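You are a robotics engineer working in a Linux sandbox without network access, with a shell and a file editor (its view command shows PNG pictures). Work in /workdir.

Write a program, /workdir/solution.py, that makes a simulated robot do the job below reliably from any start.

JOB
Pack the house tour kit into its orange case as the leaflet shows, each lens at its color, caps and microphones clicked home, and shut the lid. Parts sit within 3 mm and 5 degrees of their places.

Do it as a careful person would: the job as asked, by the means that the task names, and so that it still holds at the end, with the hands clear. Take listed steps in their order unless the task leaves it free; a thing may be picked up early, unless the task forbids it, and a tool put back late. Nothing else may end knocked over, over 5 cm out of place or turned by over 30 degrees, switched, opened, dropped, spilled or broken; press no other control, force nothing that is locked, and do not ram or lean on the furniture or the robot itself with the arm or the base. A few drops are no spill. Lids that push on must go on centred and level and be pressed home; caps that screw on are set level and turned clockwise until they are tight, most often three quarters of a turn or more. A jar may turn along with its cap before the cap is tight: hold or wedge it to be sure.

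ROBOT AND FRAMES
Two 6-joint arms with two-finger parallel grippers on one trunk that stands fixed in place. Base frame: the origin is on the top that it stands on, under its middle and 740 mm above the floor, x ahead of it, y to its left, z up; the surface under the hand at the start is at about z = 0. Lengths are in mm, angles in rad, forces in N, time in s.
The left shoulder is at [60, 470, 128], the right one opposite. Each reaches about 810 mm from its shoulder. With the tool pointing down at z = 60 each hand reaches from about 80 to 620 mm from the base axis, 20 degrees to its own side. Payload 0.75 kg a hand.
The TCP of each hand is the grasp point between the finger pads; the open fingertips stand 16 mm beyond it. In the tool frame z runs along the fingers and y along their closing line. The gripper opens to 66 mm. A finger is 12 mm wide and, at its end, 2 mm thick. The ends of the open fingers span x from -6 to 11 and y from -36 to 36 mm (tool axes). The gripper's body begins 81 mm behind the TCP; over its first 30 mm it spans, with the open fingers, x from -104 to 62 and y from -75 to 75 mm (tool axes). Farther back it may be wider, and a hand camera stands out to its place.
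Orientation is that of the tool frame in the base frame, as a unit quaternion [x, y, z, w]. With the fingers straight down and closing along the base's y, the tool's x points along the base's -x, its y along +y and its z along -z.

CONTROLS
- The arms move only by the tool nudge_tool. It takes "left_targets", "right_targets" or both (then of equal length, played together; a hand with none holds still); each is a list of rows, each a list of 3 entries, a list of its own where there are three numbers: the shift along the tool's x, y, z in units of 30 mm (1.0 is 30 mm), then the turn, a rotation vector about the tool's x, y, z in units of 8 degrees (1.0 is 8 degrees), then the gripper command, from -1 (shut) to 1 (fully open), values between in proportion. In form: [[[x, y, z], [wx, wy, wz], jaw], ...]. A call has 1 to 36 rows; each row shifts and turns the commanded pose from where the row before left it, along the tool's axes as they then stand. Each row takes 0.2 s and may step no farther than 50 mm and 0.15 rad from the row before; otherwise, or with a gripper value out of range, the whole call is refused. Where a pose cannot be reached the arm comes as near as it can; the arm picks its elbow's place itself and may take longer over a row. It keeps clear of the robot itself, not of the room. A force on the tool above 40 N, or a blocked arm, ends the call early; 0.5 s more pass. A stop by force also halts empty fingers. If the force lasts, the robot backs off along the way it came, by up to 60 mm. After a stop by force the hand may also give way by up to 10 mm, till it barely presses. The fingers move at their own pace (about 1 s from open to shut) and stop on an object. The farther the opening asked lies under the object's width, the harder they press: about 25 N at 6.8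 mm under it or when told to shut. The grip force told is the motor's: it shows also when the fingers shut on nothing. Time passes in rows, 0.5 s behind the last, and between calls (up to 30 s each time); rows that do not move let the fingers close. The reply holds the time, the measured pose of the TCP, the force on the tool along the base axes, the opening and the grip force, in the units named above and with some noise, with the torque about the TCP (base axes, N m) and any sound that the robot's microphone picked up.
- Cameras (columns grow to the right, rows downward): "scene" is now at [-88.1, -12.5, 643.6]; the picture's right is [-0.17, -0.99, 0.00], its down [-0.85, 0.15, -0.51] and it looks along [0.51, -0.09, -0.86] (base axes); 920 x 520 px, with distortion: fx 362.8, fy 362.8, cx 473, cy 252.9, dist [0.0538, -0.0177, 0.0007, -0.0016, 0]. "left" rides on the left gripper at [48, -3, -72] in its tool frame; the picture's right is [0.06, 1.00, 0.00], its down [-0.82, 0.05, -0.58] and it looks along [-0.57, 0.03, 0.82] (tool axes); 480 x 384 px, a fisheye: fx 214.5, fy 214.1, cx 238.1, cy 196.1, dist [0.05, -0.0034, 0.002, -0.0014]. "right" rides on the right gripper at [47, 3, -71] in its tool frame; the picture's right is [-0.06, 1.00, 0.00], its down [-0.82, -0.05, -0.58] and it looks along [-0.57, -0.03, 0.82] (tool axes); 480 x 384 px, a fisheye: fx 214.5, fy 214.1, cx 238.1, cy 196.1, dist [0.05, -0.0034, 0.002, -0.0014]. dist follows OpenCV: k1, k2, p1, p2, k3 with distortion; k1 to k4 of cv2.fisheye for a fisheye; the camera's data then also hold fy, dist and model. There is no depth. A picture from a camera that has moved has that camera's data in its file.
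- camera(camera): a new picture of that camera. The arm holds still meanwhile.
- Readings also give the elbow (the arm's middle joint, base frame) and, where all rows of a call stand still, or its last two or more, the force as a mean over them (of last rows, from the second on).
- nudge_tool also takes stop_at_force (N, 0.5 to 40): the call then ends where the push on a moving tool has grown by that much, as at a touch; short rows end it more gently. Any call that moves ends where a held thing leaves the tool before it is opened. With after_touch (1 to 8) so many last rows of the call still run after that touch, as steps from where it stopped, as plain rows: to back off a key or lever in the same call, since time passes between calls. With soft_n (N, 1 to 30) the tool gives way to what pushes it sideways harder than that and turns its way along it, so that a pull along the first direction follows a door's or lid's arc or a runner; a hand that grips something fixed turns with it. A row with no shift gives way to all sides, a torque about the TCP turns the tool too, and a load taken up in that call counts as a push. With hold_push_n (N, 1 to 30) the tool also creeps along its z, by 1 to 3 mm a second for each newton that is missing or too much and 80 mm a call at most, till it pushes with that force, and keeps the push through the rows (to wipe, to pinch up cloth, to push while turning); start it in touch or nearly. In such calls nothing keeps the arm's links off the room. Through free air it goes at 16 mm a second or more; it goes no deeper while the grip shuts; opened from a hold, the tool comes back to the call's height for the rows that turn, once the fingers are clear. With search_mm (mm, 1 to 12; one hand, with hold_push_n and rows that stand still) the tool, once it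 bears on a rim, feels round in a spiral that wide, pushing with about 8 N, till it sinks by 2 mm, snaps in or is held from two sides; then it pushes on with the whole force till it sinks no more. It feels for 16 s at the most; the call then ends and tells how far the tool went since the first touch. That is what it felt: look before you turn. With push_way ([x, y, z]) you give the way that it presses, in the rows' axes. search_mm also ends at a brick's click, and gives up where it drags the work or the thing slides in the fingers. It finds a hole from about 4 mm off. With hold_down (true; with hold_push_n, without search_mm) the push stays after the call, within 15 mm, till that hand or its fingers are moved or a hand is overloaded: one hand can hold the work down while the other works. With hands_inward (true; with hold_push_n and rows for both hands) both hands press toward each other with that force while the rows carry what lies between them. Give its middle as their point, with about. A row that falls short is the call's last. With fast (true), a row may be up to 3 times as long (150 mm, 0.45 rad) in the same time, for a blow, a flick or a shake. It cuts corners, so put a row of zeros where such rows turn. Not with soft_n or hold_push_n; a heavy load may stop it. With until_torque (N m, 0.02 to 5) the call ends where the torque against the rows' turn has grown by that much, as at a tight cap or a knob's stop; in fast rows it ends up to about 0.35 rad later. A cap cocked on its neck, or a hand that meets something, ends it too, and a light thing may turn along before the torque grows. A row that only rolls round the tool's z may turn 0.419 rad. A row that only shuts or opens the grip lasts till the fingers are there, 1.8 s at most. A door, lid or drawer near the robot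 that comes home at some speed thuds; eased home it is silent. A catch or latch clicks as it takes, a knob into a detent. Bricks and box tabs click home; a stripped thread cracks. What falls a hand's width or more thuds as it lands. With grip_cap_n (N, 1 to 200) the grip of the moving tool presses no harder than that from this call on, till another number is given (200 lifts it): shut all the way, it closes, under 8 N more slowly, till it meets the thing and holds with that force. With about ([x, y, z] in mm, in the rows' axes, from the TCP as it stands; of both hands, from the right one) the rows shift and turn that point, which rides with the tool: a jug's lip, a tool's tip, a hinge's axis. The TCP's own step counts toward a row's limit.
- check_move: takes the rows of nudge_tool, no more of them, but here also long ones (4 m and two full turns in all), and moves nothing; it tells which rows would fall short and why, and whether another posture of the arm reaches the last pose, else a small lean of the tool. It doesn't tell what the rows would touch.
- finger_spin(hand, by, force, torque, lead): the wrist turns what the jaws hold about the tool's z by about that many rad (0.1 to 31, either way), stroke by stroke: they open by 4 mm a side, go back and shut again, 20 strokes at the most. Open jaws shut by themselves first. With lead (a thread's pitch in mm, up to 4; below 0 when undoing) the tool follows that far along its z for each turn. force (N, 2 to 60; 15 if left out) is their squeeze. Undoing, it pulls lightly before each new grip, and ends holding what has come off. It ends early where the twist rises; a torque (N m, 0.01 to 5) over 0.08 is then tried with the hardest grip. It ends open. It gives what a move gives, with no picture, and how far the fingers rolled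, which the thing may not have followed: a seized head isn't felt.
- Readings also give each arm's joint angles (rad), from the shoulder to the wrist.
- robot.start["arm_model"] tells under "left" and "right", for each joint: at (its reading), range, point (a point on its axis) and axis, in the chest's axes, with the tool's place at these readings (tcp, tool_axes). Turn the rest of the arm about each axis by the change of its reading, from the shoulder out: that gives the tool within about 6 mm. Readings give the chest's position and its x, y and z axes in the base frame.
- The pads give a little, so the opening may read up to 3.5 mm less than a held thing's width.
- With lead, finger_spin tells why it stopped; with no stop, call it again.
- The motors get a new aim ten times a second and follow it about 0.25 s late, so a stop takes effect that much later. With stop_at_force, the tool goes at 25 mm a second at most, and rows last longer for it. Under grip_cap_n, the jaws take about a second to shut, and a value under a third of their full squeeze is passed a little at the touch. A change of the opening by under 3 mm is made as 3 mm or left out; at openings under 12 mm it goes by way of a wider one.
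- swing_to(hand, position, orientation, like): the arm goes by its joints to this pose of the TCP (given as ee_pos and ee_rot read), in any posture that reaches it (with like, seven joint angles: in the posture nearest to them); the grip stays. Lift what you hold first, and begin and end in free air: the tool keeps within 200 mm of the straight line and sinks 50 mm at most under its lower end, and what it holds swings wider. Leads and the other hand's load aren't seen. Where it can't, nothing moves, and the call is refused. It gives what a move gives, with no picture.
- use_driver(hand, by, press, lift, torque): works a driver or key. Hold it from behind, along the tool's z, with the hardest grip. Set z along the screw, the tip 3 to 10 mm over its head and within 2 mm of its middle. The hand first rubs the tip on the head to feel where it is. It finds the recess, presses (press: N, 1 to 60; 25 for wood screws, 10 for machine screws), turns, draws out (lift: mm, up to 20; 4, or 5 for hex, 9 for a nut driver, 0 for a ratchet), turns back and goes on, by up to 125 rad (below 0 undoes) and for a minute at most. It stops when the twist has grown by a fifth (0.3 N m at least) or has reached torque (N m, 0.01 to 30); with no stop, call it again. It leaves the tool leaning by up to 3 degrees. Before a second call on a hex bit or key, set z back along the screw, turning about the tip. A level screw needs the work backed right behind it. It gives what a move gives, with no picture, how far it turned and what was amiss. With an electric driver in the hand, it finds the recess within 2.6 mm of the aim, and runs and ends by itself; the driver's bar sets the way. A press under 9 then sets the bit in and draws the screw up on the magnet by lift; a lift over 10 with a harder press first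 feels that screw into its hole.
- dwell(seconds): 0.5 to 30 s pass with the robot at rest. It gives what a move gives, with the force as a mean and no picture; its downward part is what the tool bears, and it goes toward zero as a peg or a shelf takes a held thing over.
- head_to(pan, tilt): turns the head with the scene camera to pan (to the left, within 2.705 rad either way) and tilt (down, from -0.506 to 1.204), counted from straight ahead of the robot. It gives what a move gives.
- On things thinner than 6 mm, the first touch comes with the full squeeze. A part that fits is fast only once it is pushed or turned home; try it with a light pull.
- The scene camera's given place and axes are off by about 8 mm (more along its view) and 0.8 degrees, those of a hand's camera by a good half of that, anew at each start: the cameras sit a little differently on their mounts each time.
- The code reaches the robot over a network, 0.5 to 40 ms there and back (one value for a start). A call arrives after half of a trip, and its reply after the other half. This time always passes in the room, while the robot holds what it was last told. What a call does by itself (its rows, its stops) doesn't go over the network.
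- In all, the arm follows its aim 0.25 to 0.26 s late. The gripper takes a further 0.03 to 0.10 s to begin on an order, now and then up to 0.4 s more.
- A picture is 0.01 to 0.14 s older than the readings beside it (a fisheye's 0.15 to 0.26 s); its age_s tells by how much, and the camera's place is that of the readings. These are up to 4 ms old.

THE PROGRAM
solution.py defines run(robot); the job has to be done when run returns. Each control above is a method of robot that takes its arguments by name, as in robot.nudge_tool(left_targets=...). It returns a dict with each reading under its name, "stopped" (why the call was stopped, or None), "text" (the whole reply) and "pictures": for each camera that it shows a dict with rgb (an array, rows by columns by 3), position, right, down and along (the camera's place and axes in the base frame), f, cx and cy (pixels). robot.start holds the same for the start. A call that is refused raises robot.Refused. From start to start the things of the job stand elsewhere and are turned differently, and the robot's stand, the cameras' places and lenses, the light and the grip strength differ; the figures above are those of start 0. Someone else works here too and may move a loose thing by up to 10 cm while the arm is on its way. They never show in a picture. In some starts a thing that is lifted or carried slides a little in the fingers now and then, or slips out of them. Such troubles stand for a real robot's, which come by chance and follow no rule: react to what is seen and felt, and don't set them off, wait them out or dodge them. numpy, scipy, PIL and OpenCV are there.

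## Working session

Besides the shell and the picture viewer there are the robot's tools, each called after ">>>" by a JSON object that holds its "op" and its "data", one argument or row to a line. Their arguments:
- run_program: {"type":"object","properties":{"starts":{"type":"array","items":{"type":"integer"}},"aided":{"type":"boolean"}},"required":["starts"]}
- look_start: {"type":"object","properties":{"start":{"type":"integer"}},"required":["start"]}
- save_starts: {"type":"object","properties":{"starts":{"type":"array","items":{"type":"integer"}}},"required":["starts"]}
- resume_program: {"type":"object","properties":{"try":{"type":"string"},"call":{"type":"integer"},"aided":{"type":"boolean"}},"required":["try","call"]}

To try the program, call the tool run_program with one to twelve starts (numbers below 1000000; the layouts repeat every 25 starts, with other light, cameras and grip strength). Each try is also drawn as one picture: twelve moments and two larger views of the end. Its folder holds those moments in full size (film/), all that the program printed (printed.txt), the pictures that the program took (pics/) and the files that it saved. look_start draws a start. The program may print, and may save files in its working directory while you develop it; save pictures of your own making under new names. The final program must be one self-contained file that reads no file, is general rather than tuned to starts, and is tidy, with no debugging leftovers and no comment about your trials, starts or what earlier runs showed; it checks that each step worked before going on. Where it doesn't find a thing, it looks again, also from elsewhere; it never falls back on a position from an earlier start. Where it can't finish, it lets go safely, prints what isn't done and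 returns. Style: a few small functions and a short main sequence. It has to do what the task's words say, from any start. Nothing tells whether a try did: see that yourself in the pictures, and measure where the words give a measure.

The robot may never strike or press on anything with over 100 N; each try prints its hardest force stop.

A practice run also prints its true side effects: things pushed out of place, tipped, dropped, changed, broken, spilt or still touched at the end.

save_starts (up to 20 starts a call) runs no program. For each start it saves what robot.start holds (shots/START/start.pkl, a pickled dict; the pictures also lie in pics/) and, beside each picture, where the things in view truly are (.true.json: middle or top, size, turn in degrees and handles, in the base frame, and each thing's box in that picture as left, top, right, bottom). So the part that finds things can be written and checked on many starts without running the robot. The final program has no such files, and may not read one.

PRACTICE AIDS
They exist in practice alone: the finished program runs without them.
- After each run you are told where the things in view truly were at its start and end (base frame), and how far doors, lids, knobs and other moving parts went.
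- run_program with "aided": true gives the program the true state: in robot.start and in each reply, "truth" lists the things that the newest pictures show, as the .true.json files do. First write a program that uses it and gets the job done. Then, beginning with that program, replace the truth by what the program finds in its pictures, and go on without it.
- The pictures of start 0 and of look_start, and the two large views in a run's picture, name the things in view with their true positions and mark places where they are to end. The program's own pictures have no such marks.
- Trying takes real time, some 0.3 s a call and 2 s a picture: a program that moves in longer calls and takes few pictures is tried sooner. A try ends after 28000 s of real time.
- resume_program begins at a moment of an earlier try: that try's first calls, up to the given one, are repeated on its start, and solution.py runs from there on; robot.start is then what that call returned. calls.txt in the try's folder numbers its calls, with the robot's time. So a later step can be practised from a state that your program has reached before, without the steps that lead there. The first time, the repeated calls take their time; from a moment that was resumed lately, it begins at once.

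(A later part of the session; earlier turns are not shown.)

```bash
cd /workdir && cat src/45* src/50* src/55*
```

```text
# ---------------------------------------------------------------- finding things by colour and shape

# Greenness, warmth and lightness of each colour: logarithms of ratios, the last two against the table.
TINTS = {"dark": (0, -0.03, -0.7), "grey": (0, 0, -0.1), "white": (0.01, 0.09, 0.4), "yellow": (0.46, 1.37, 0),
         "teal": (0.32, -0.62, -0.25), "blue": (0.05, -1.3, -0.1), "green": (0.78, -0.07, -0.15),
         "red": (-0.55, 1.6, -0.4), "cyan": (0.2, -0.8, 0.6), "orange": (-0.08, 1.3, 0),
         "glass": (-0.03, -0.75, -1.2), "navy": (-0.06, -0.7, -0.4)}
TO_TINTS = np.float32([(-0.5, 1, -0.5), (1, 0, -1), (1 / 3, 1 / 3, 1 / 3)]).T       # from log red, green, blue
Match = collections.namedtuple("Match", "quality pose")


def weighed(tints):
    """Tints scaled so that equal differences tell about equally much."""
    scaled = np.asarray(tints, np.float32) * np.float32((1, 0.5, 0.13))
    return scaled / np.sqrt(np.maximum(length(scaled[..., :2]) / 0.22, 1))[..., None]


def correlate(image, template):
    return cv2.matchTemplate(image.astype(np.float32), template.astype(np.float32), cv2.TM_CCORR)


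class Colours:
    """How each pixel of a picture differs from the green table round it; known bodies are left out."""

    def __init__(self, picture, known=(), margin=3):
        self.picture = picture
        tints = np.log(picture.smooth + 8) @ TO_TINTS
        greenness, warmth, _ = cv2.split(cv2.GaussianBlur(tints, (0, 0), 1.5))
        table = (abs(greenness - 0.19) < 0.09) & (abs(warmth) < 0.65) & (picture.blind == 0)
        table &= abs(warmth - np.median(np.r_[warmth[table], 0])) < 0.3
        share = (table + np.float32(1e-4))[..., None]
        usual = (tints * share ** 2).sum((0, 1)) / (share ** 2).sum()
        local = cv2.blur(np.where(table[..., None], tints, usual) * share, (61, 61))
        local /= cv2.blur(share, (61, 61))[..., None]
        self.table = (usual[0], 0, 0)
        self.excess = weighed(tints - usual * (0, 1, 0) - local * (0, 0, 1))
        self.excess -= weighed(local * (1, 1, 0) - usual * (0, 1, 0))
        glare = (picture.smooth > (248, 200, -1)).all(-1)
        self.excess[glare] = weighed(TINTS["white"]) - weighed(self.table)
        self.excess_if_yellow = self.excess.copy()
        self.excess_if_yellow[glare & (picture.smooth[..., 2] < 235)] = weighed(TINTS["yellow"]) - weighed(self.table)
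        self.open = (picture.covered(known, margin) == 0).astype(np.float32)
        self.table_pixels = np.uint8(table)

    def within_table(self):
        """Leave out all that lies beyond the table's edges."""
        outlines = cv2.findContours(cv2.erode(self.table_pixels, np.ones((7, 7))), cv2.RETR_EXTERNAL, cv2.CHAIN_APPROX_SIMPLE)[0]
        large = [outline for outline in outlines if cv2.contourArea(outline) > 2000]
        inside = np.zeros_like(self.open)
        self.open *= cv2.fillConvexPoly(inside, cv2.convexHull(np.vstack(large)), 1) if large else inside
        return self

    def sample(self, points, colour=None):
        """The excess over the table at a grid of points, and whether the picture is open there.

        Glare counts as white, or as yellow where that is the colour looked for.
        """
        pixels = self.picture.project(points).astype(np.float32)
        excess = self.excess_if_yellow if colour == "yellow" else self.excess
        return [cv2.remap(image, pixels, None, cv2.INTER_LINEAR) for image in (excess, self.open)]

    def bare(self, points):
        """How much a grid of points looks like the bare table, and how much like something else."""
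        excess, open_ = self.sample(points)
        other = (length(excess) / 0.09 - 0.6).clip(0, 1)
        return (1 - other) * open_, other * open_

    def screen(self, shape, poses, cell, border):
        """A grid of points, cell apart and square to the sight, over the shape at all of the poses."""
        corners = apply(poses, shape.corners).reshape(-1, 3) - self.picture.eye
        sight = corners.mean(0)
        aside = unit(np.cross(sight, (1e-6, 0, 1)))
        axes = np.array([unit(np.cross(sight, aside)), aside]) * cell
        spread = abs(corners / (corners @ unit(sight)).clip(1)[:, None] @ axes.T).max(0) * length(sight) / cell ** 2
        half = (spread + 1).astype(int).clip(0, 120) + border
        return self.picture.eye + sight + (np.moveaxis(np.indices(2 * half + 1), 0, -1) - half) @ axes

    def paint(self, shape, pose, screen):
        """The excess that the shape at a pose would give on a screen, and where it covers that."""
        eye = self.picture.eye
        local = apply(inverse(pose), np.vstack([screen.reshape(-1, 3), eye]))
        met = shape.first_met(local[:-1], local[-1]).reshape(screen.shape[:2])
        palette = np.exp(np.array([*(TINTS[prism.colour] for prism in shape.prisms), self.table]) @ inverse(TO_TINTS))
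        pixel = length(screen.mean((0, 1)) - eye) / self.picture.focus[0] / length(screen[0, 1] - screen[0, 0])
        blurred = cv2.GaussianBlur(palette[met], (0, 0), np.hypot(1.1 * pixel, 0.4))
        return weighed(np.log(blurred) @ TO_TINTS) - weighed(self.table), np.uint8(met >= 0)

    def match(self, shape, poses, reach, cell):
        """For each of the poses, the best match of the shape within reach (mm) of it, sideways.

        The quality is 1 where all of the shape shows in its colours with the table all round it.
        """
        rim, extra = 1 + int(np.cbrt((shape.high - shape.low).prod()) / 5 / cell), int(reach / cell)
        screen = self.screen(shape, poses, cell, rim + extra)
        excess, open_ = self.sample(screen, shape.prisms[0].colour)
        excess *= open_[..., None]
        sights = screen - self.picture.eye
        sight, (rows, columns) = sights.mean((0, 1)), np.array(open_.shape) - 2 * extra
        matches = []
        for pose in poses:
            template, covered = self.paint(shape, pose, screen[extra:, extra:][:rows, :columns])
            window = cv2.dilate(covered, cv2.getStructuringElement(cv2.MORPH_ELLIPSE, (2 * rim + 1,) * 2))
            quality = 2 * correlate(excess, template) / (
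                correlate(dot(excess, excess), window) + correlate(0.25 + 0.75 * open_, dot(template, template)) + 1e-6)
            row, column = np.unravel_index(quality.argmax(), quality.shape)
            toward = sights[row + rows // 2, column + columns // 2]
            matches.append(Match(quality.max(), shift(*(toward * sight[Z] / min(toward[Z], -1) - sight)[:2]) @ pose))
        return sorted(matches, key=lambda match: -match.quality)

    def refine(self, shape, pose, reach, cell, turning=7.5):
        """The best match near a pose, within reach (mm) and turning (degrees) of it."""
        for step, near in ((turning / 1.5, reach), (turning / 4, 3 * cell)):
            pivot = shift(*apply(pose, shape.corners).mean(0))
            poses = pivot @ turn(Z, np.array([-1, 0, 1] if turning else [0]) * step * DEG) @ inverse(pivot) @ pose
            quality, pose = self.match(shape, poses, near, cell)[0]
        return Match(quality, pose)

    def blobs(self):
        """Spots on the table where something shows that is not known."""
        xs, ys = np.arange(-160, 760, 4), np.arange(-660, 661, 4)
        points = grid(xs, ys, [12]).reshape(len(xs), len(ys), 3)
        table, other = self.bare(points)
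        something = cv2.GaussianBlur(other, (0, 0), 2.0)
        something *= cv2.blur(table, (41, 41)) > cv2.blur(other, (41, 41))
        something *= length(points - self.picture.eye) < 2.2 * self.picture.eye[Z]
        spots = []
        while something.max() > 0.4 and len(spots) < 50:
            row, column = np.unravel_index(something.argmax(), something.shape)
            spots.append(points[row, column])
            cv2.circle(something, (int(column), int(row)), 9, 0, -1)
        return spots


def best_of(matches):
    return max(matches, key=lambda match: match.quality)


def poses_at(kind, rest, spot):
    """The poses, 15 degrees apart, that a part can have at a spot when it lies in this rest."""
    spins = len(kind.spins) if abs(rest[Z, Z]) > 0.9 else 1
    return shift(*spot[:2]) @ turn(Z, np.arange(0, 360 / spins, 15) * DEG) @ rest


def find_case(picture):
    """The open case's pose according to a picture of the whole table, and how well it is borne out."""
    colours = Colours(picture, FIXED)
    pose = best_of(colours.match(OPEN_CASE, shift(*spot) @ turn(Z, np.arange(0, 360, 15) * DEG), 120, 12)[0]
                   for spot in grid((200, 400), (-220, 0, 220))).pose
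    quality, pose = colours.refine(OPEN_CASE, pose, 40, 4, turning=15)
    steps = np.arange(-12, 13, 2)
    pose = search_edges(picture, FOAM_TOP, pose, pose, grid(steps, steps, [0], [0], [0], np.arange(-5, 6) * DEG))
    lid = Body("lid", LID, lid_pose(pose, LID_OPEN))
    return Match(quality, fit_edges(picture, FOAM_TOP, pose, pose, (10, 10, 0, 0, 0, 0.05), [lid], None, (3, 2, 2))[0])


def find_leaflet(picture, known):
    """The pose of the leaflet, which stands across the table."""
    colours = Colours(picture, known, 8)
    pose = best_of(colours.match(LEAFLET_FOOT, shift(*spot) @ turn(Z, np.arange(-102, -77, 4) * DEG), 64, 6)[0]
                   for spot in grid((350, 450, 550), np.arange(-400, 401, 100))).pose
    pose = colours.refine(LEAFLET_FOOT, pose, 30, 3, turning=3).pose
    return fit_edges(picture, LEAFLET, pose, pose, (10, 10, 0, 0, 0, 0.03), known, reaches=(6, 4, 3, 2))[0]


def fit_on_table(picture, part, pose, blockers):
    """Fit the pose of a part that lies on the table to a picture's edges."""
    pivot, turning = shift(*apply(pose, part.kind.centre[None])[0]), not part.kind.stands_round(pose)
    return fit_edges(picture, part.shape, pose, pivot, (3, 3, 0.3, 0.003, 0.003, 0.05 * turning), blockers)


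def find_parts(picture, known, kinds, sought):
    """What may lie on the table in a picture: parts of these kinds, those of the sought kind on any side."""
    colours, parts = Colours(picture, known, 5).within_table(), []
    for spot in colours.blobs():
        matches = []
        for kind in kinds:
            for i in range(len(kind.rests)) if kind is sought else [kind.usual]:
                quality, pose = colours.match(kind.shape, poses_at(kind, kind.rests[i], spot), 30, 2.5)[0]
                matches.append((quality, pose, kind, 1.0 if i == kind.usual else 0.94))
        for quality, pose, kind, trust in sorted(matches, key=lambda match: -match[0] * match[3])[:3]:
            if quality > 0.5:
                turning = 7.5 * (not kind.stands_round(pose))
                part = Part(kind, *colours.refine(kind.shape, pose, 9, 1.5, turning), picture.eye)
                part.quality = trust * (0.6 * part.quality + 0.4 * fit_on_table(picture, part, part.pose, known)[1])
                parts.append(part)
    return [part for part in parts if part.quality > 0.6]


def locate(picture, part, others):
    """The best match, by colours and edges, of a part near its pose; also turned by right angles, if clearly better."""
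    colours, middle = Colours(picture, others), shift(*apply(part.pose, part.kind.middle[None])[0])
    turns = 4 // min(len(part.kind.spins), 4) if abs(part.pose[Z, Z]) > 0.9 else 4
    turned = middle @ turn(Z, np.arange(turns) * 90 * DEG) @ inverse(middle) @ part.pose
    guesses = [colours.refine(part.shape, pose, 20, 1.0, 7.5 * (turns > 1)).pose for pose in turned]
    matches = []
    for i, guess in enumerate([part.pose, *guesses]):
        pose, share = fit_on_table(picture, part, guess, others)
        quality = colours.match(part.shape, pose[None], 2, 1.0)[0].quality
        matches.append(Match(0.7 * quality + 0.3 * share - 0.05 * (i > 1) * part.checked, pose))
    return best_of(matches)
# ---------------------------------------------------------------- the arms

JOINT_LOW = np.array([-0.85, -1.7, 0.45, -2.9, 0.35, -2.95])
JOINT_HIGH = np.array([1.33, 1.17, 3.02, 2.9, 2.12, 2.95])
PARKED = np.array([-0.1, -0.45, 1.75, 0.0, 1.8, 0.0])
FRICTION_LAG = np.array([3, 14, 5, 3, 2, 3]) * 1e-3
USUAL_SAG = np.array([0, -8, -14, 0, 2, 0]) * 1e-3
DOWN = turn(Y, 180 * DEG)               # fingers down, the hand's camera toward -x
OPEN = 66.0
FINGER_EDGES = np.array([[(8.6, 0.5, 16.6), (-1.2, -0.1, 15.1)],        # y counts from the pad
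                         [(-1.2, -0.1, 15.1), (-25.3, 6.73, -50.0)],
                         [(8.6, 0.5, 16.6), (18.03, 22.06, -32.0)]])
FINGER_HULL = np.array([(8.6, 0.5, 16.6), (-1.2, -0.1, 15.1), (-40, 11, -90), (-30, 80, -80),
                        (22, 31, -52), (22, 70, -60)])


def arm_frames(sign, joints):
    """Frames at the shoulder, the elbow and the TCP; sign is 1 for the right arm, else -1."""
    waist, shoulder, elbow, roll, pitch, spin = np.moveaxis(joints, -1, 0)
    upper = shift(60, -470 * sign, 127.8) @ turn(Z, sign * waist) @ turn(Y, shoulder)
    fore = upper @ shift(59.6, 0, 300) @ turn(Y, elbow)
    wrist = fore @ shift(z=300) @ turn(Z, sign * roll) @ turn(Y, pitch) @ turn(Z, sign * spin)
    return upper, fore, wrist @ shift(z=199.7)


def arm_joints(sign, tool):
    """The joint angles that put the TCP at a pose (or a stack of poses); NaN out of reach."""
    x, y, z = np.moveaxis(origin(tool) - 199.7 * tool[..., :3, Z] - (60, -470 * sign, 127.8), -1, 0)
    upper, kink, radius = np.hypot(59.6, 300), np.arctan2(59.6, 300), np.hypot(x, y)
    cosine = (radius ** 2 + z ** 2 - upper ** 2 - 300 ** 2) / (2 * upper * 300)
    bend = np.arccos(np.where(abs(cosine) <= 1, cosine, np.nan))
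    shoulder = np.arctan2(radius, z) - np.arctan2(300 * np.sin(bend), upper + 300 * np.cos(bend)) - kink
    waist, elbow = np.arctan2(y, x), bend + kink
    hand = turn(Y, -shoulder - elbow) @ turn(Z, -waist) @ tool
    return np.stack([sign * waist, shoulder, elbow, sign * np.arctan2(hand[..., Y, Z], hand[..., X, Z]),
                     np.arccos(hand[..., Z, Z].clip(-1, 1)),
                     sign * np.arctan2(hand[..., Z, Y], -hand[..., Z, X])], -1)


def effort(joints, others):
    """Roughly how far (mm) the hand travels between postures."""
    return length((others - joints) * (400, 400, 300, 250, 250, 200))


def finger_points(points, opening):
    """Points given for one finger, from its pad, on both fingers in the tool frame."""
    one = points + (0, opening / 2, 0)
    return np.stack([one, one * (1, -1, 1)])


class Arm:
    """One arm, moved by its joints. Its joint angles are the readings plus calibrated offsets."""

    def __init__(self, robot, side):
        self.robot, self.side, self.sign = robot, side, 1 if side == "right" else -1
        self.offsets = np.zeros(6)
        self.mount = (shift(47, 2.8 * self.sign, -71.3) @ turn(Z, 3.45 * DEG * self.sign)
                      @ turn(Y, -35 * DEG) @ turn(Z, 90 * DEG))
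        self.read(robot.start)
        self.aim = self.readings.copy()                     # where the motors are told to go
        self.sag = USUAL_SAG.copy()                         # aim minus reading, apart from friction
< truncated lines 262-296 >
...:
        """Rows for nudge_tool that take the aim straight through joint space, pace mm at a time."""
        for count in itertools.count(1):
            tools = arm_frames(self.sign, np.linspace(self.aim, aim, count + 1))[2]
            steps = untwist(inverse(tools[:-1]) @ tools[1:])
            if length(steps[:, :3]).max() <= pace and length(steps[:, 3:]).max() < 0.145:
                break
        self.aim = aim
        jaw = 2 * self.jaw / OPEN - 1
        return [[(step[:3] / 30).tolist(), (step[3:] / (8 * DEG)).tolist(), jaw] for step in steps]

    def send(self, rows):
        for first in range(0, len(rows), 36):
            reply = self.robot.nudge_tool(**{self.side + "_targets": rows[first:first + 36]})
            self.read(reply)
            self.clicks += "snap" in reply["text"] or "click" in reply["text"]
            if 'heard' in reply['text']: say('HEARD', extra(reply['text']))  #DBG
            if reply["stopped"]:
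                self.aim = self.readings.copy()
                raise Setback(f"the {self.side} arm was stopped: {reply['stopped']}")
            if "out of reach" in reply["text"]:
                self.aim = self.readings + self.sag
                say('REACH', extra(reply['text']), self.readings * 57.3)  #DBG
                raise Setback(f"the {self.side} arm fell short")

    def follow(self, path, pace=45.0, rest=2):
        """Go through the joint angles of the path, aiming ahead by what friction and weight hold back."""
        last, aims = self.readings, [self.aim]
        for goal in np.asarray(path) - self.offsets:
            lead = self.sag + np.sign(goal - last) * (abs(goal - last) > 0.003) * FRICTION_LAG
            aims += [last + lead] * bool((abs(last + lead - aims[-1]) > 0.008).any()) + [goal + lead]
            last = goal
        way = effort(aims[-2], aims[-1])
        easing = [aims[-1] + (aims[-2] - aims[-1]) * left / way for left in (10, 4, 1.4) if left < 0.8 * way]
        aims = aims[1:-1] + easing + aims[-1:] * (1 + rest)
        self.send([row for aim in aims for row in self.rows_to(aim, pace)])
        self.sag += 0.5 * (last - self.readings).clip(-0.015, 0.015)
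        self.unloaded = self.force

    def reset_aim(self):
        """Tell the motors outright to go to the aim, so that it is known exactly again."""
        tool = arm_frames(self.sign, self.aim)[2]
        self.read(self.robot.swing_to(hand=self.side, position=origin(tool).tolist(),
                                      orientation=Rotation.from_matrix(tool[:3, :3]).as_quat().tolist(),
                                      like=np.insert(self.aim, 2, 0).tolist()))

    def slide(self, goal):
        """Take the TCP straight to a pose near by."""
        six = untwist(inverse(self.tool) @ goal)
        count = 1 + int(length(six[:3]) / 20 + length(six[3:]) / 0.1)
        path = arm_joints(self.sign, self.tool @ twist(np.linspace(six / count, six, count)))
        if np.isnan(path).any() or abs(np.diff(np.vstack([self.joints, path]), axis=0)).max() > 1:
            raise Setback(f"the {self.side} arm cannot go straight on")
        self.follow(path, 20.0, rest=1)

    def rise(self, height):
        """Lift the hand straight up; where it cannot reach, the shoulder does the rest."""
        count, path = 1 + int(height / 15), [self.joints]
        for joints in self.joints_for(shift(z=np.linspace(height / count, height, count)) @ self.tool):
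            reached = abs(joints - path[-1]).max() < 0.5
            path.append(joints if reached else path[-1] - (0, height / count / 500, 0, 0, 0, 0))
        self.follow(path[1:], 20.0, rest=1)

    def home_in(self, goal, point, within):
        """Come down on a pose in short strokes, until a point of the tool frame is within mm of its place."""
        stroke = arm_joints(self.sign, np.array([shift(z=15) @ goal, goal]))
        if np.isnan(stroke).any():
            raise Setback(f"the {self.side} arm cannot reach")
        for _ in range(7):
            self.follow(stroke, 12.0, rest=0)
            miss = (apply(self.tool, point[None]) - apply(goal, point[None]))[0]
            say('   home', miss)  #DBG
            if length(miss[:2]) < within and abs(miss[Z]) < 3:
                break
            within *= 1.1
        if length(miss) > 8:
            raise Setback(f"the {self.side} arm does not get to its goal")

    def sink(self, height, force, step=2.5):
        """Lower the TCP step by step to a height; stop where it bears with the force, or at a click."""
        start, lead, ordered, clicks = self.tool, self.aim - self.joints, 0.0, self.clicks
        while self.tool[Z, 3] > height + 0.8:
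            ordered += np.clip(self.tool[Z, 3] - height, 1.2, step)
            joints = arm_joints(self.sign, shift(z=-ordered) @ start)
            if np.isnan(joints).any():
                raise Setback(f"the {self.side} arm cannot reach")
            self.send(self.rows_to(joints + lead, 10))
            say('   sink', round(ordered, 1), origin(self.tool) - origin(start), round(self.force - self.unloaded, 1), extra(self.robot.last['text']))  #DBG
            held_back = ordered - start[Z, 3] + self.tool[Z, 3]
            if self.force - self.unloaded > force or held_back > 8 + force or self.clicks > clicks:
                break

    def grip(self, opening):
        """Move the fingers; gives the opening at which they come to rest."""
        self.jaw = float(np.clip(opening, 0, OPEN))
        for _ in range(4):
            before = self.opening
            self.send(self.rows_to(self.aim, 1))
            if abs(self.opening - self.jaw) < 1.5 or abs(self.opening - before) < 0.4:
                break
        return self.opening

    def look(self):
        """A picture of the hand's camera, blind where the fingers are."""
        shot = self.robot.camera(camera=self.side)["pictures"][self.side]
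        picture = Picture(shot, self.tool @ self.mount)
        picture.fingers = np.zeros_like(picture.blind)
        for hull in finger_points(FINGER_HULL, self.opening):
            lines = np.linspace(hull[:, None], hull[None], 12).reshape(-1, 3)
            pixels = picture.project(apply(self.tool, lines)).astype(np.int32)
            cv2.fillConvexPoly(picture.fingers, cv2.convexHull(pixels), 1)
        picture.fingers[340:] = 1
        picture.blind |= cv2.dilate(picture.fingers, np.ones((7, 7), np.uint8))
        return picture
# ---------------------------------------------------------------- keeping clear

def finger_balls():
    balls = []
    for back in (1, 4, 8, 13, 19, 26, 35, 46, 60, 75):
        radius = 1.2 + 0.2 * back
        for x in np.linspace(-2.2 - 0.37 * back + radius, 9.6 + 0.2 * back - radius, 3 if back < 15 else 2):
            balls.append((x, 1.2 + 0.27 * back, 16.5 - back, radius))
    return np.array(balls)


# Balls (x, y, z, radius) round the robot's links, each in its link's frame.
FINGER = finger_balls()
UPPER_ARM, FOREARM = grid([0], [0], (190, 245, 300), [50]), grid([0], [0], np.arange(0, 251, 50), [45])
HAND = np.vstack([balls_in((-33, -79, -113), (33, 79, -79), 17), balls_in((-108, -23, -127), (-20, 23, -79), 23),
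                  [(47, 0, -82, 22), (0, 0, -130, 48), (0, 0, -165, 48), (0, 0, -200, 48)]])
LEAST_GAPS = np.r_[np.full(len(UPPER_ARM) + len(FOREARM), 12),
                   (0.08 * length(np.vstack([HAND, FINGER, FINGER])[:, :3] - PINCH)).clip(1, 8), 24]


def hand_balls(tool, opening):
    """The frames and the balls of the hand and of its two fingers."""
    return [(tool, HAND), (tool @ shift(y=opening / 2), FINGER), (tool @ shift(y=-opening / 2), FINGER * (1, -1, 1, 1))]


def held_balls(arm):
    """Balls along the edges of the part in an arm's hand, in the tool frame."""
    points = np.vstack([solid.edges[::5, :3] for solid in arm.held.shape.solids])
    return np.c_[apply(arm.hold, points), np.ones(len(points))]


class Obstacles:
    """The solids of some bodies as rounded boxes, and the table at its height."""

    def __init__(self, bodies, table=0.0):
        self.table = table
        solids = [(body.pose @ solid.middle, solid) for body in bodies for solid in body.shape.solids]
        self.frames = inverse(np.array([middle for middle, _ in solids]))
        self.radii = np.array([solid.radius for _, solid in solids])
        self.halves = np.array([solid.half for _, solid in solids]) - np.outer(self.radii, (1, 1, 0))

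    def distances(self, points, chosen=slice(None)):
        beyond = np.maximum(abs(apply(self.frames[chosen], points)) - self.halves[chosen, None], 0)
        sideways = np.maximum(np.hypot(beyond[..., X], beyond[..., Y]) - self.radii[chosen, None], 0)
        return np.hypot(sideways, beyond[..., Z])

    def gaps(self, frames, balls):
        """How far each ball stays clear (up to 50 mm) with its frame at each of the poses."""
        middle = balls[:, :3].mean(0, keepdims=True)
        extent = (length(balls[:, :3] - middle) + balls[:, 3]).max()
        centres = apply(frames, balls[:, :3])
        nearest = centres[..., Z] - self.table
        for solid, near in enumerate(self.distances(apply(frames, middle)[:, 0]) < extent + 50):
            if near.any():
                distances = self.distances(centres[near].reshape(-1, 3), [solid])
                nearest[near] = np.minimum(nearest[near], distances.reshape(-1, len(balls)))
        return np.minimum(nearest - balls[:, 3], 50)

    def arm_gaps(self, arm, joints, opening, laden=False):
        """How far each ball of an arm, and of its load if laden, stays clear in each of the postures."""
        upper, fore, tool = arm_frames(arm.sign, joints)
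        groups = [(upper, UPPER_ARM), (fore, FOREARM), *hand_balls(tool, opening)] + ([(tool, held_balls(arm))] if laden else [])
        return np.column_stack([*(self.gaps(*group) for group in groups), 3 * guard_gaps(arm, joints, opening)])

    def room(self, arm, joints, openings):
        """For each posture, how many times over the arm keeps its least gaps; 0 out of reach."""
        reached, room = ~np.isnan(joints).any(1), np.zeros(len(joints))
        if reached.any():
            room[reached] = (self.arm_gaps(arm, joints[reached], openings[reached]) / LEAST_GAPS).min(1).clip(0, 3)
        return room


MAST = Body("mast", Shape(Prism(circle(92), 0, 47, None), Prism(circle(66), 47, 92, None),
                          Prism(circle(40), 0, 500, None, frame=shift(z=60) @ turn(Y, -17 * DEG))), np.eye(4))
ARM_FOOT = Shape(Prism(circle(206), 0, 18, None), Prism(circle(140), 0, 150, None),
                 Prism(rectangle(130, 100, -130), 0, 70, None))
FIXED = [MAST, *(Body("arm's foot", ARM_FOOT, shift(60, y)) for y in (-470, 470))]
PARKED_ARM = Shape(Prism(rectangle(520, 170, 100), 230, 560, None))
# The zones round the robot's own body that its controller keeps the hand out of, going by the readings.
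BODY_GUARD = Obstacles([Body("guard", Shape(
    *(Prism(circle(224, 64, y), -50, 86, None) for y in (-470, 470)),
    *(Prism(circle(138, 60, y), -50, 105, None) for y in (-470, 470)), Prism(circle(112), -50, 52, None),
    Prism(circle(78, -2), 0, 500, None, frame=shift(z=60) @ turn(Y, -17 * DEG))), np.eye(4))], -np.inf)
UPPER_ARM_GUARD = Obstacles([Body("guard", Shape(Prism(rectangle(74, 102, -3), -20, 330, None)), np.eye(4))], -np.inf)


def guard_gaps(arm, joints, opening):
    """How far the hand stays clear of the controller's zones in each of the postures."""
    upper, _, tool = arm_frames(arm.sign, joints - arm.offsets)
    return np.min([zones.gaps(*group).min(1) for zones, hand in ((BODY_GUARD, tool), (UPPER_ARM_GUARD, inverse(upper) @ tool))
                   for group in hand_balls(hand, opening)], 0)


def waypoints(arm, joints):
    """Postures above this one, and drawn back from it, that a way round things may lead through."""
    tool = arm_frames(arm.sign, joints)[2]
    lifted = arm.joints_for(shift(z=np.array([20, 45, 80, 130, 190])) @ tool)
    drawn_back = [np.r_[joints[0], posture, joints[5]] for posture in
                  ((0.2, 1.45, 0, 1.4), (0.0, 1.3, 0, 1.75), (-0.2, 1.9, 0, 1.4), PARKED[1:5])]
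    halfway = [(joints + posture) / 2 for posture in drawn_back]
    raised = joints - grid((0, 0.3), (0.2, 0.45, 0.75), [0], [0], [0], [0])
    raised = raised[(raised - arm.offsets > JOINT_LOW).all(1)]
    return [joints, *lifted[~np.isnan(lifted).any(1)], *raised, *halfway, *drawn_back]


def find_way(arm, goal, obstacles, margin):
    """Joint angles that lead to the goal margin clear of the obstacles; less near the ends, or where it must be."""
    start, laden = arm.joints, arm.held is not None
    at_ends = obstacles.arm_gaps(arm, np.array([start, goal]), arm.opening, laden)
    narrowest = {}

    def is_clear(one, other):
        key = one.tobytes() + other.tobytes()
        if key not in narrowest:
            postures = np.linspace(one, other, 2 + int(effort(one, other) / 14))
            tips = origin(arm_frames(arm.sign, np.vstack([postures, start, goal]))[2])
            away = length(tips[:-2, None] - tips[-2:])[..., None]
            gaps = obstacles.arm_gaps(arm, postures, arm.opening, laden)
            narrowest[key] = gaps[gaps < (0.7 * at_ends - 1 + 0.12 * away).min(1)].min(initial=np.inf)
        return narrowest[key] >= margin

    def step_out(joints):
        steps = shift(*grid((-35, 0, 35), (-35, 0, 35), (35, 0)).T) @ arm_frames(arm.sign, joints)[2]
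        postures = np.vstack([arm.joints_for(steps), joints + 0.15 * (PARKED - joints) * (0, 1, 1, 1, 1, 0)])
        postures = postures[~np.isnan(postures).any(1)]
        crowding = np.exp(-obstacles.arm_gaps(arm, postures, arm.opening, laden) / 12).sum(1)
        return next((posture for posture in postures[crowding.argsort()] if is_clear(joints, posture)), joints)

    for margin in (margin, 14, 8):
        outward, inward = [start], [goal]
        for _ in range(5):
            first, last = outward[-1], inward[0]
            pairs = itertools.product(waypoints(arm, first), waypoints(arm, last))
            for one, other in sorted(pairs, key=lambda p: effort(first, p[0]) + effort(*p) + effort(p[1], last)):
                if is_clear(first, one) and is_clear(other, last) and is_clear(one, other):
                    way = [*outward, one, other, *inward]
                    return [posture for posture, after in zip(way[1:], way[2:]) if (posture != after).any()] + [goal]
            outward, inward = [*outward, step_out(first)], [step_out(last), *inward]
        say('narrow way', margin)  #DBG
    raise Setback(f"no free way for the {arm.side} arm")


def leaning_hands(leans, step=30):
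    """Orientations of the tool: every spin about its own axis, at these leans (degrees) to every side."""
    lean, side, spin = grid(leans, range(0, 360, step), range(0, 360, step)).T * DEG
    distinct = (lean > 0) | (side == 0)
    return (turn(Z, side) @ turn(Y, lean) @ turn(Z, spin) @ DOWN)[distinct]


def lean_of(tool):
    return np.arccos(-tool[..., Z, Z].clip(-1, 1))
```

```bash
cd /workdir && cat src/60* src/70* src/75*
```

```text
# ---------------------------------------------------------------- calibration

ANY_WAY = (20, 20, 15, 0.08, 0.08, 0.08)


def finger_outline(opening):
    edges = np.vstack([edge_samples(*ends, np.zeros(3), np.zeros(3), spacing=1.5) for ends in FINGER_EDGES])
    points = finger_points(edges[:, :3], opening).reshape(-1, 3)
    return points, np.vstack([edges[:, 3:6], edges[:, 3:6] * (1, -1, 1)])


class FingerView:
    """A hand camera's picture as evidence of where the camera sits on the hand."""

    def __init__(self, picture, opening):
        self.picture = picture
        self.points, self.along = finger_outline(opening)

    def seen_from(self, mount):
        """The fingers' edge points and directions, placed as the picture would see them."""
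        placed = self.picture.pose @ inverse(mount)
        return apply(placed, self.points), rotate(placed, self.along)

    def match(self, mount, reach):
        self.found, self.normal, self.strength = self.picture.nearest_edges(*self.seen_from(mount), reach)
        return self

    def gaps(self, mount):
        pixels = self.picture.project(self.seen_from(mount)[0])
        return dot(pixels - self.found, self.normal) * np.minimum(self.strength / 8, 1)


def fit_mount(views, mount):
    """The camera's pose on the hand that puts the fingers where the views show them."""
    shifts = grid(np.arange(-10, 11), np.arange(-10, 11), np.arange(-18, 19, 2))
    mounts = mount @ shift(*shifts.T)
    contrast = sum(view.picture.contrast(*(each[:, ::5] for each in view.seen_from(mounts)), masked=False)
                   for view in views)
    six = np.r_[shifts[contrast.argmax()], 0, 0, 0]
    for reach in (4, 3, 2, 2):
        for view in views:
            view.match(mount @ twist(six), reach)
        six = solve(lambda six: np.concatenate([view.gaps(mount @ twist(six)) for view in views]),
                    (5, 5, 8, 0.006, 0.006, 0.006), six, 0.5)
    return mount @ twist(six)


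def see_foam(picture, case_pose, blockers):
    """The case's pose according to a picture of its foam, and how well the picture bears it out."""
    pivot, steps = case_pose @ shift(z=FOAM), np.arange(-30, 31, 4)
    twists = grid(steps, steps, (-20, -10, 0, 10, 20), [0], [0], np.arange(-7.5, 8, 2.5) * DEG)
    guess = search_edges(picture, FOAM_TOP, case_pose, pivot, twists, blockers)
    return fit_edges(picture, FOAM_TOP, case_pose, pivot, ANY_WAY, blockers, guess, (6, 5, 4, 3, 3, 2, 2))


def adjust(arms, case, sightings):
    """Fit the joints' offsets, the cameras' mounts and the case's pose to the sightings.

    A sighting is an arm, its readings, the case's pose in the camera's frame and a FingerView.
    """
    def unpack(values):
        mounts = [arm.mount @ twist(six) for arm, six in zip(arms, values[12:24].reshape(2, 6))]
        return values[:12].reshape(2, 6), mounts, case.pose @ shift(*values[24:26]) @ turn(Z, values[26])

    def misfit(values):
        offsets, mounts, case_pose = unpack(values)
        gaps = []
        for arm, readings, seen, fingers in sightings:
            i = arms.index(arm)
            camera = arm_frames(arm.sign, readings + offsets[i])[2] @ mounts[i]
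            gaps += [untwist(inverse(case_pose) @ camera @ seen) / (0.4, 0.4, 0.6, 0.003, 0.003, 0.002),
                     fingers.gaps(mounts[i]) / 1.5]
        return np.concatenate(gaps)

    spread = np.r_[[0.015, 0.015, 0.015, 0.05, 0.05, 0.05] * 2, [1, 1, 1, 0.006, 0.006, 0.006] * 2, 20, 20, 0.05]
    values = np.r_[arms[0].offsets, arms[1].offsets, np.zeros(15)]
    for outlier in (np.inf, 3.0):
        values = solve(misfit, spread, values, outlier, 3)
    worst = abs(misfit(values)).max()
    offsets, mounts, case.pose = unpack(values)
    for arm, own_offsets, mount in zip(arms, offsets, mounts):
        arm.offsets, arm.mount = own_offsets, mount
    return worst
# ---------------------------------------------------------------- the bench: what is where

TABLE = grid(np.arange(-60, 631, 30), np.arange(-540, 541, 30), [12])
WALL_BEHIND_LEAFLET = 200.0


class Bench:
    """The robot, and all that is known of the things round it."""

    def __init__(self, robot):
        self.robot = robot
        self.arms = [Arm(robot, "left"), Arm(robot, "right")]
        self.case, self.leaflet, self.wall = Body("case", CASE), Body("leaflet", LEAFLET), Body("wall", WALL)
        self.lid_angle = LID_OPEN
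        self.loose, self.filled = [], []        # the parts on the table, and the places that hold theirs
        self.lost = None                        # a part that got away, at its last known pose
        self.scene_camera = None                # its pose, once that is corrected
        self.doubt = np.ones(len(TABLE))        # how likely a part was overlooked at each spot
        self.letdowns, self.eyes = [], []       # since the last grip: sightings that led nowhere, and viewpoints

    @property
    def lid(self):
        return Body("lid", LID, lid_pose(self.case.pose, self.lid_angle))

    @property
    def clicks(self):
        return sum(arm.clicks for arm in self.arms)

    @property
    def empty(self):
        return [place for place in PLACES if place not in self.filled]

    @property
    def packed(self):
        return [Body(place.kind.name, place.kind.shape, self.case.pose @ seat_of(place)) for place in self.filled]

    @property
    def filled_foam(self):
        """The shape of the foam with the parts in it; their edges count for less than the foam's."""
        parts = [prism.placed(seat_of(place)) for place in self.filled for prism in place.kind.shape.prisms]
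        for prism in parts:
            prism.edges[:, 3:6] *= 0.5
        return Shape(*FOAM_TOP.prisms, FOAM_BLOCK, *parts)

    def imagined(self, case_pose, lid_angle):
        """The bench as it would be with the case, or its lid, elsewhere."""
        other = copy.copy(self)
        other.case, other.lid_angle = Body("case", CASE, case_pose), lid_angle
        return other

    def bodies(self, without=()):
        stand = Body("stand", LEAFLET_STAND, self.leaflet.pose)
        things = [*FIXED, self.case, self.lid, self.leaflet, stand, self.wall, *self.packed, *self.loose]
        return [thing for thing in things if thing not in without]

    def obstacles(self, arm, without=()):
        other = Body("other arm", PARKED_ARM, shift(60, 470 * arm.sign))
        return Obstacles([*self.bodies(without), other])

    def park(self, arm):
        if effort(arm.joints, PARKED) > 90:
            arm.follow(find_way(arm, PARKED, self.obstacles(arm), 35))

    def travel(self, arm, goal, margin=25):
        """Take a hand to a posture, with the other arm out of the way."""
        if np.isnan(goal).any():
            raise Setback(f"the {arm.side} arm cannot reach")
        self.park(self.arms[arm is self.arms[0]])
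        arm.follow(find_way(arm, goal, self.obstacles(arm), margin))

    def overview(self):
        """A picture of the whole table, with both arms out of the way."""
        for arm in self.arms:
            self.park(arm)
        return Picture(self.robot.camera(camera="scene")["pictures"]["scene"], self.scene_camera)

    def viewpoints(self, arm, point, distances, leans, margin, cost):
        """Costs and postures, cheapest first, in which the hand's camera has a free view of a point."""
        tools = shift(*point) @ leaning_hands(leans)[:, None] @ shift(-25, 0, -np.array(distances, float))
        tools = tools.reshape(-1, 4, 4)
        joints = arm.joints_for(tools)
        costs = cost(tools, joints)
        obstacles = self.obstacles(arm)
        screens = [*FIXED, self.lid, self.leaflet] + [self.case] * int(point[Z] < FOAM - 5)
        for i in np.argsort(costs)[:np.isfinite(costs).sum()]:
            eye = origin(tools[i] @ arm.mount)
            if (not any(body.hides(np.array([point]), eye, 9)[0] for body in screens)
                    and obstacles.arm_gaps(arm, joints[[i]], OPEN).min() >= margin):
                yield costs[i], joints[i]

    def merit(self, part):
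        """The quality of a sighting, less something for each time that one like it led nowhere."""
        return part.quality - 0.15 * sum(other.kind is part.kind and length(other.centre - part.centre) < 25
                                         for other in self.letdowns)

    def take_stock(self, picture, sought=None, doubted=None):
        """Bring the loose parts up to date with a picture; gives which spots of the table it shows.

        Vague sightings, and the doubted one, yield to what matches better.
        """
        fixtures = self.bodies(self.loose)
        colours, around = Colours(picture, fixtures), grid((-3, 0, 3), (-3, 0, 3), [0])[None]
        self.loose = [part for part in self.loose if colours.bare(part.centre + around)[0].mean() < 0.7]
        for part in self.loose:
            if not part.checked and part is not doubted and length(part.centre - picture.eye) < 320:
                quality, pose = colours.refine(part.shape, part.pose, 20, 1.5, 0)
                part.pose = pose if quality > 0.8 else part.pose
        rivals = [part for part in self.loose if part.vague or part is doubted]
        self.loose = [part for part in self.loose if part not in rivals]
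        missing, solid = collections.Counter(place.kind for place in self.empty), Obstacles(fixtures)
        rivals += [part for part in find_parts(picture, self.bodies(), list(missing), sought)
                   if solid.distances(part.centre[None]).min() > part.kind.size.min() / 2 - 4]
        missing.subtract(part.kind for part in self.loose)
        known = len(self.loose)  #DBG
        for part in sorted(rivals, key=lambda part: -self.merit(part) - 0.002 * part.kind.size.max()):
            if (missing[part.kind] > 0 or not part.vague) and not any(map(part.overlaps, self.loose)):
                self.loose.append(part)
                missing[part.kind] -= 1
        say('stock', known, [(p.name, round(float(p.quality), 2), true_err(p)) for p in self.loose[known:]])  #DBG
        return colours.sample(TABLE[None])[1][0] > 0.5


# ---------------------------------------------------------------- getting to know the bench

def see_leaflet(bench, picture):
    bench.leaflet.pose = find_leaflet(picture, [*FIXED, bench.case, bench.lid])
    bench.wall.pose = shift(bench.leaflet.pose[X, 3] + WALL_BEHIND_LEAFLET) @ turn(Z, -90 * DEG)
    say('leaflet', origin(bench.leaflet.pose))  #DBG


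def see_fixtures(bench):
    """Park the arms, and find the case, the leaflet and the wall; gives the picture that shows them."""
    for arm in bench.arms:
        arm.follow([arm.joints - (0, 0.35, 0, 0, 0, 0), PARKED], rest=0)
        arm.reset_aim()
    for pan, tilt in ((0.0, 1.05), (0.15, 0.95), (-0.15, 0.95)):
        bench.robot.head_to(pan=pan, tilt=tilt)
        picture = bench.overview()
        quality, bench.case.pose = find_case(picture)
        say('case', quality, origin(bench.case.pose))  #DBG
        if quality > 0.5:
            see_leaflet(bench, picture)
            return picture
    raise Setback("the open case is nowhere to be seen")


def foam_view(bench, arm, visited, sure):
    """A posture with a view of the foam, unlike those visited; a cautious one unless the arm is sure."""
    def cost(tools, joints):
        if not visited:
            return lean_of(tools) * 300 + effort(arm.joints, joints) / 5
        novelty = np.min([length((joints - old) * (6, 4, 4, 2, 2, 1)) for old in visited], 0)
        return effort(arm.joints, joints) / 400 - novelty

    for x in np.roll((0, -50, 50), -len(visited)):
        spot = origin(bench.case.pose @ shift(x, -10, FOAM))
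        for _, joints in bench.viewpoints(arm, spot, (90, 140, 190) if sure else (170, 210), (0, 15, 30, 45),
                                          30 if sure else 45, cost):
            return joints
    raise Setback(f"the {arm.side} hand has no view of the case")


def calibrate(bench):
    """Look at the foam from several sides with each hand, and calibrate the arms by it."""
    sightings = []
    for arm in bench.arms:
        visited, good = [], 0
        while good < 6 and len(visited) < 10:
            visited.append(foam_view(bench, arm, visited, good > 1))
            bench.travel(arm, visited[-1], 30 if good > 1 else 45)
            picture = arm.look()
            if not good:
                arm.mount = fit_mount([FingerView(picture, arm.opening)], arm.mount)
                picture = arm.look()
            pose, share = see_foam(picture, bench.case.pose, [bench.lid])
            if share > 0.7:
                good += 1
                sightings.append((arm, arm.readings, inverse(picture.pose) @ pose,
                                  FingerView(picture, arm.opening).match(arm.mount, 3)))
                worst = adjust(bench.arms, bench.case, sightings)
                say(arm.side, round(share, 2), round(worst, 1), np.round(arm.offsets / DEG, 2))  #DBG
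                if worst > 15:
                    raise Setback("the views of the case disagree")
        if good < 4:
            raise Setback(f"the {arm.side} hand's camera does not show the case")


def get_ready(bench):
    """Find everything on the table, and calibrate the arms and the scene camera."""
    picture = see_fixtures(bench)
    seen = bench.case.pose
    calibrate(bench)
    seen, _ = fit_edges(picture, FOAM_TOP, bench.case.pose, picture.pose, (8, 8, 10, 0.014, 0.014, 0.014),
                        [bench.lid], seen, (3, 2, 2))
    bench.scene_camera = picture.pose = bench.case.pose @ inverse(seen) @ picture.pose
    see_leaflet(bench, picture)
    bench.doubt = 1 - 0.9 * bench.take_stock(picture)


def survey(bench, sought):
    """Look over the whole table again, for things that have moved."""
    picture = bench.overview()
    quality, pose = find_case(picture)
    say('survey', quality, untwist(inverse(bench.case.pose) @ pose) * (1, 1, 1, 57, 57, 57))  #DBG
    if bench.lid_angle and quality > 0.5 and corner_shift(CASE, pose, bench.case.pose) > 12:
        bench.case.pose = pose
    bench.doubt = np.maximum(bench.doubt, 0.3 - 0.2 * bench.take_stock(picture, sought))


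def look_at(bench, spot, facing):
    """A picture of a spot from close by and from a fresh side, onto faces with this normal; None without a view."""
    choices = []
    for arm in bench.arms:
        def cost(tools, joints):
            eyes = origin(tools @ arm.mount)
            aslant = np.maximum(0.45 - abs(unit(eyes - spot) @ facing), 0)
            return (effort(arm.joints, joints) / 4 + 150 * lean_of(tools) + 2 * length(origin(tools) - spot)
                    + 1500 * aslant + 20 * np.maximum(85 - tools[:, Z, 3], 0)
                    + sum(300 * (length(eyes - eye) < 80) for eye in bench.eyes))

        views = bench.viewpoints(arm, spot, (85, 125, 180, 250), (0, 20, 40, 60), 22, cost)
        choices += [(*view, arm) for view in itertools.islice(views, 1)]
    if choices:
        _, joints, arm = min(choices, key=lambda choice: choice[0])
        bench.eyes.append(origin(arm_frames(arm.sign, joints)[2] @ arm.mount))
        arm.grip(OPEN)
        bench.travel(arm, joints)
        return arm.look()


def inspect(bench, sighting, sought):
    """Look at a part that was sighted: at what it really is, where it lies and which way it faces."""
    spot, facing = sighting.centre, np.eye(3)[Z] if sighting.kind.round else sighting.pose[:3, Y]
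    before, picture = copy.copy(sighting), look_at(bench, spot, facing)
    if picture:
        sighting.quality, sighting.pose = locate(picture, sighting, bench.bodies([sighting]))
        bench.take_stock(picture, sought, sighting)
        for part in [part for part in bench.loose if not part.checked and length(part.centre - spot) < 35]:
            if part is not sighting:
                part.quality, part.pose = locate(picture, part, bench.bodies([part]))
            part.checked = part.kind.round or abs(part.pose[:3, Y] @ facing) > 0.7
            say('inspected', part.name, round(part.quality, 2), true_err(part))  #DBG
            if part.quality < 0.55:
                bench.loose.remove(part)
    else:
        say('no view of', sighting.name, spot)  #DBG
        sighting.checked = True
    if not picture or not any(part.kind is before.kind and length(part.centre - spot) < 35 for part in bench.loose):
        bench.letdowns.append(before)


def least_known(bench):
    """The spot of the table where a part is most likely to have been overlooked, and whether that is likely."""
    doubt = bench.doubt * (Obstacles(bench.bodies()).distances(TABLE).min(0) > 10)
    doubt = (length(TABLE[:, None] - TABLE) < 70) @ doubt * (doubt > 0)
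    return TABLE[doubt.argmax()], doubt.max() > 2.5


def search(bench, spot, sought):
    bench.doubt[length(TABLE - spot) < 35] = 0
    picture = look_at(bench, spot, np.eye(3)[Z])
    say('search', spot, bool(picture))  #DBG
    if picture:
        bench.doubt[bench.take_stock(picture, sought) & (length(TABLE - spot) < 150)] = 0


def find(bench, kind):
    """A loose part of a kind, seen from close by; looks again, and from elsewhere, until one is found."""
    surveyed = False
    for _ in range(50):
        part = max((part for part in bench.loose if part.kind is kind), default=None,
                   key=lambda part: bench.merit(part) + 0.2 * part.checked)
        spot, likely = least_known(bench)
        unchecked = [part for part in bench.loose if not part.checked]
        if part and (bench.merit(part) > 0.55 or (surveyed and not likely)):
            if part.checked:
                return part
            inspect(bench, part, kind)
        elif not surveyed:
            survey(bench, kind)
            surveyed = True
        elif unchecked and not likely:
            inspect(bench, min(unchecked, key=lambda part: part.quality), kind)
        else:
            search(bench, spot, kind)
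    raise Failure(f"no {kind.name} is to be found")
# ---------------------------------------------------------------- choosing grips

HOVER = 40.0                            # height above a grip from which the hand looks and comes down
SPREAD = 12.0                           # how much wider than a part the fingers open
# The grip is the tool's pose in the part's frame. The target is the part's pose on the table or,
# if the move packs it, in its seat.
Move = collections.namedtuple("Move", "arm part width opening grip hover target packs")


def tool_costs(bench, arm, tools, openings, heights, without=()):
    """What it costs to have the tool at these heights above each pose; inf where it cannot be."""
    obstacles, openings = bench.obstacles(arm, without), np.broadcast_to(openings, len(tools))
    joints, room = arm.joints_for(tools), np.full(len(tools), 3.0)
    slack = arm.slack(joints).clip(None, 0.2)
    for height in heights:
        free = room > 0.25
        raised = arm.joints_for(shift(z=height) @ tools[free])
        room[free] = np.minimum(room[free], obstacles.room(arm, raised, openings[free]))
        slack[free] = np.minimum(slack[free], arm.slack(raised))
    costs = lean_of(tools) ** 2 * 3 + 3 / room.clip(0.25) + 8 * (1 - room).clip(0) + abs(joints[:, 5]) / 10
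    costs += (10 * (0.2 - slack) + 200 * (0.05 - slack).clip(0)).sum(1)
    costs += sum(3 * (effort(joints, posture) < 90) for posture in arm.shunned)
    return np.where((room > 0.25) & ~np.isnan(costs), costs, np.inf)


def grip_costs(bench, part, poses, heights):
    """For the part at each pose: what each arm's each grip costs, and with which spin.

    Both results are arrays of poses by arms by grips.
    """
    kind = part.kind
    tools = poses[:, None, None] @ kind.spins[:, None] @ kind.grips
    fitting = (abs(tools[..., Z, Y]) < 0.2) & (lean_of(tools) < 62 * DEG) & (kind.awkwardness < 5)
    openings = np.broadcast_to(np.minimum(kind.widths + SPREAD, OPEN), fitting.shape)
    itself = Obstacles([Body(kind.name, kind.shape, np.eye(4))], -np.inf)
    for height in (0, 9, 18):
        hand = hand_balls(((inverse(poses) @ shift(z=height))[:, None, None] @ tools)[fitting], openings[fitting])
        fitting[fitting] = np.min([itself.gaps(*group).min(1) for group in hand], 0) > 2
    costs = np.full((2,) + fitting.shape, np.inf)
    for arm, cost in zip(bench.arms, costs):
        cost[fitting] = tool_costs(bench, arm, tools[fitting], openings[fitting], heights, [part])
    return costs.min(2).swapaxes(0, 1), costs.argmin(2).swapaxes(0, 1)


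def free_spots(bench, part, count):
    """Free spots on the table where a part can be put down: so many for each arm, and for both."""
    spots = grid(np.arange(50, 560, 20), np.arange(-460, 461, 20), [10])
    obstacles, radius = Obstacles(bench.bodies([part])), part.kind.size.max() / 2
    gaps = np.minimum(obstacles.distances(spots).min(0), obstacles.distances(spots + (0, 0, 130)).min(0) - 50)
    unseen = (length(spots[:, None] - TABLE[bench.doubt > 0.5]) < 50).any(1)
    askew = np.maximum(0.45 * (470 - abs(spots[:, Y])) + 60 - spots[:, X], 0)
    drawbacks = 6 * np.maximum(radius + 60 - gaps, 0) + 1000 * (gaps < radius + 15) + 300 * unseen + 3 * askew
    left, right = (length(spots - (60, y, 10)) + 200 * bench.lid.hides(spots + (0, 0, 70), np.array([60, y, 250]), 35)
                   for y in (470, -470))
    chosen = []
    for wish in (abs(left - 340) + abs(spots[:, Y] - 300), abs(right - 340) + abs(spots[:, Y] + 300),
                 3 * np.maximum(left, right)):
        costs = drawbacks + wish
        for _ in range(count):
            chosen.append(spots[costs.argmin()])
            costs[length(spots - chosen[-1]) < 70] = np.inf
    return np.array(chosen)[:, :2]


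def table_stops(bench, part, count):
    """Poses in which a part can be put down, and how unsteady it would be in each."""
    kind = part.kind
    rests = np.vstack([turn(Z, np.arange(0, 1 if kind.stands_round(rest) else 360, 45) * DEG) @ rest
                       for rest in kind.rests])
    stops = (shift(*free_spots(bench, part, count).T)[:, None] @ rests).reshape(-1, 4, 4)
    rolls = kind.round & (abs(stops[:, Z, Z]) < 0.9)
    return stops, (apply(stops, kind.middle[None])[:, 0, Z] / kind.size.min()) ** 2 / 2 + 6 * rolls


def picking_costs(bench, part):
    return grip_costs(bench, part, part.pose[None], (0, HOVER))


def placing_costs(bench, part, place):
    seat = bench.case.pose @ seat_of(place, 4)
    return grip_costs(bench, part, seat[None], (0, place.depth, place.depth + 26))


def fetching_move(bench, part):
    """A move that only gets a part out of a tight spot; the fingers meet it askew and turn it as they shut."""
    kind, middle = part.kind, apply(part.pose, part.kind.middle[None])[0]
    pinch = shift(*middle[:2], max(2 * middle[Z] - 12, 6))
    tools = pinch @ leaning_hands((0, 10, 20, 30, 40, 45, 50, 55, 60), 15) @ inverse(AT_PINCH)
    across = abs(rotate(inverse(part.pose), tools[:, :3, Y])) * (kind.size < 60)
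    if kind.round:
        across[:, X] = length(across[:, :2])
    skews, widths = np.arccos(across.max(1).clip(0.6, 1)), kind.size[across.argmax(1)]
    openings = np.minimum(widths / np.cos(skews) + 16 * np.tan(skews) + SPREAD, OPEN)
    upright = np.flatnonzero((skews < 46 * DEG) & (abs(tools[:, Z, Y]) < 0.5))
    costs = np.array([tool_costs(bench, arm, tools[upright], openings[upright], (0, 13, 26)) for arm in bench.arms])
    costs += (8 * skews + 12 * abs(tools[:, Z, Y]) + widths / 20)[upright]
    which, best = np.unravel_index(costs.argmin(), costs.shape)
    arm, best = bench.arms[which], upright[best]
    grip = inverse(part.pose) @ tools[best]
    stops = shift(*free_spots(bench, part, 2).T)[:, None] @ turn(Z, np.arange(0, 360, 30) * DEG)
    stops = stops.reshape(-1, 4, 4) @ shift(*-middle[:2]) @ part.pose
    onward = tool_costs(bench, arm, stops @ grip, openings[best], (0, HOVER), [part])
    if np.isinf(costs.min() + onward.min()):
        raise Setback(f"no hand can get at the {part.name}")
    return Move(arm, part, widths[best], openings[best], grip, 26.0, stops[onward.argmin()], False)


def next_move(bench, part, place):
    """The first move of the cheapest way to pack a part, by way of the table where that is needed."""
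    kind = part.kind
    (here, here_spins), (onward, spins) = picking_costs(bench, part), placing_costs(bench, part, place)
    if np.isinf(onward.min()):
        raise Setback(f"no hand can reach the place of the {part.name}")
    if np.isinf(here.min()):
        return fetching_move(bench, part)
    poses, total = seat_of(place)[None], here + 2 * onward + kind.awkwardness
    for count, bearable in ((1, 14), (3, 24), (8, 45)):
        if total.min() < bearable:
            break
        stops, unsteadiness = table_stops(bench, part, count)
        at_stops, stop_spins = grip_costs(bench, part, stops, (0, HOVER))
        at_stops += 2 + unsteadiness[:, None, None]
        cheapest = 2 * onward[0]
        for _ in range(3):
            from_stops = at_stops + (at_stops + cheapest + kind.awkwardness).min((1, 2), keepdims=True)
            cheapest = np.minimum(cheapest, from_stops.min(0))
        total = np.vstack([total, here + from_stops + kind.awkwardness])
        poses, spins = np.vstack([poses, stops]), np.vstack([spins, stop_spins])
    if np.isinf(total.min()):
        return fetching_move(bench, part)
    target, arm, grip = np.unravel_index(total.argmin(), total.shape)
    spin, width = kind.spins[here_spins[0, arm, grip]], kind.widths[grip]
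    pose = poses[target] @ kind.spins[spins[target, arm, grip]] @ inverse(spin)
    return Move(bench.arms[arm], part, width, width + SPREAD, spin @ kind.grips[grip], HOVER, pose, target == 0)
```

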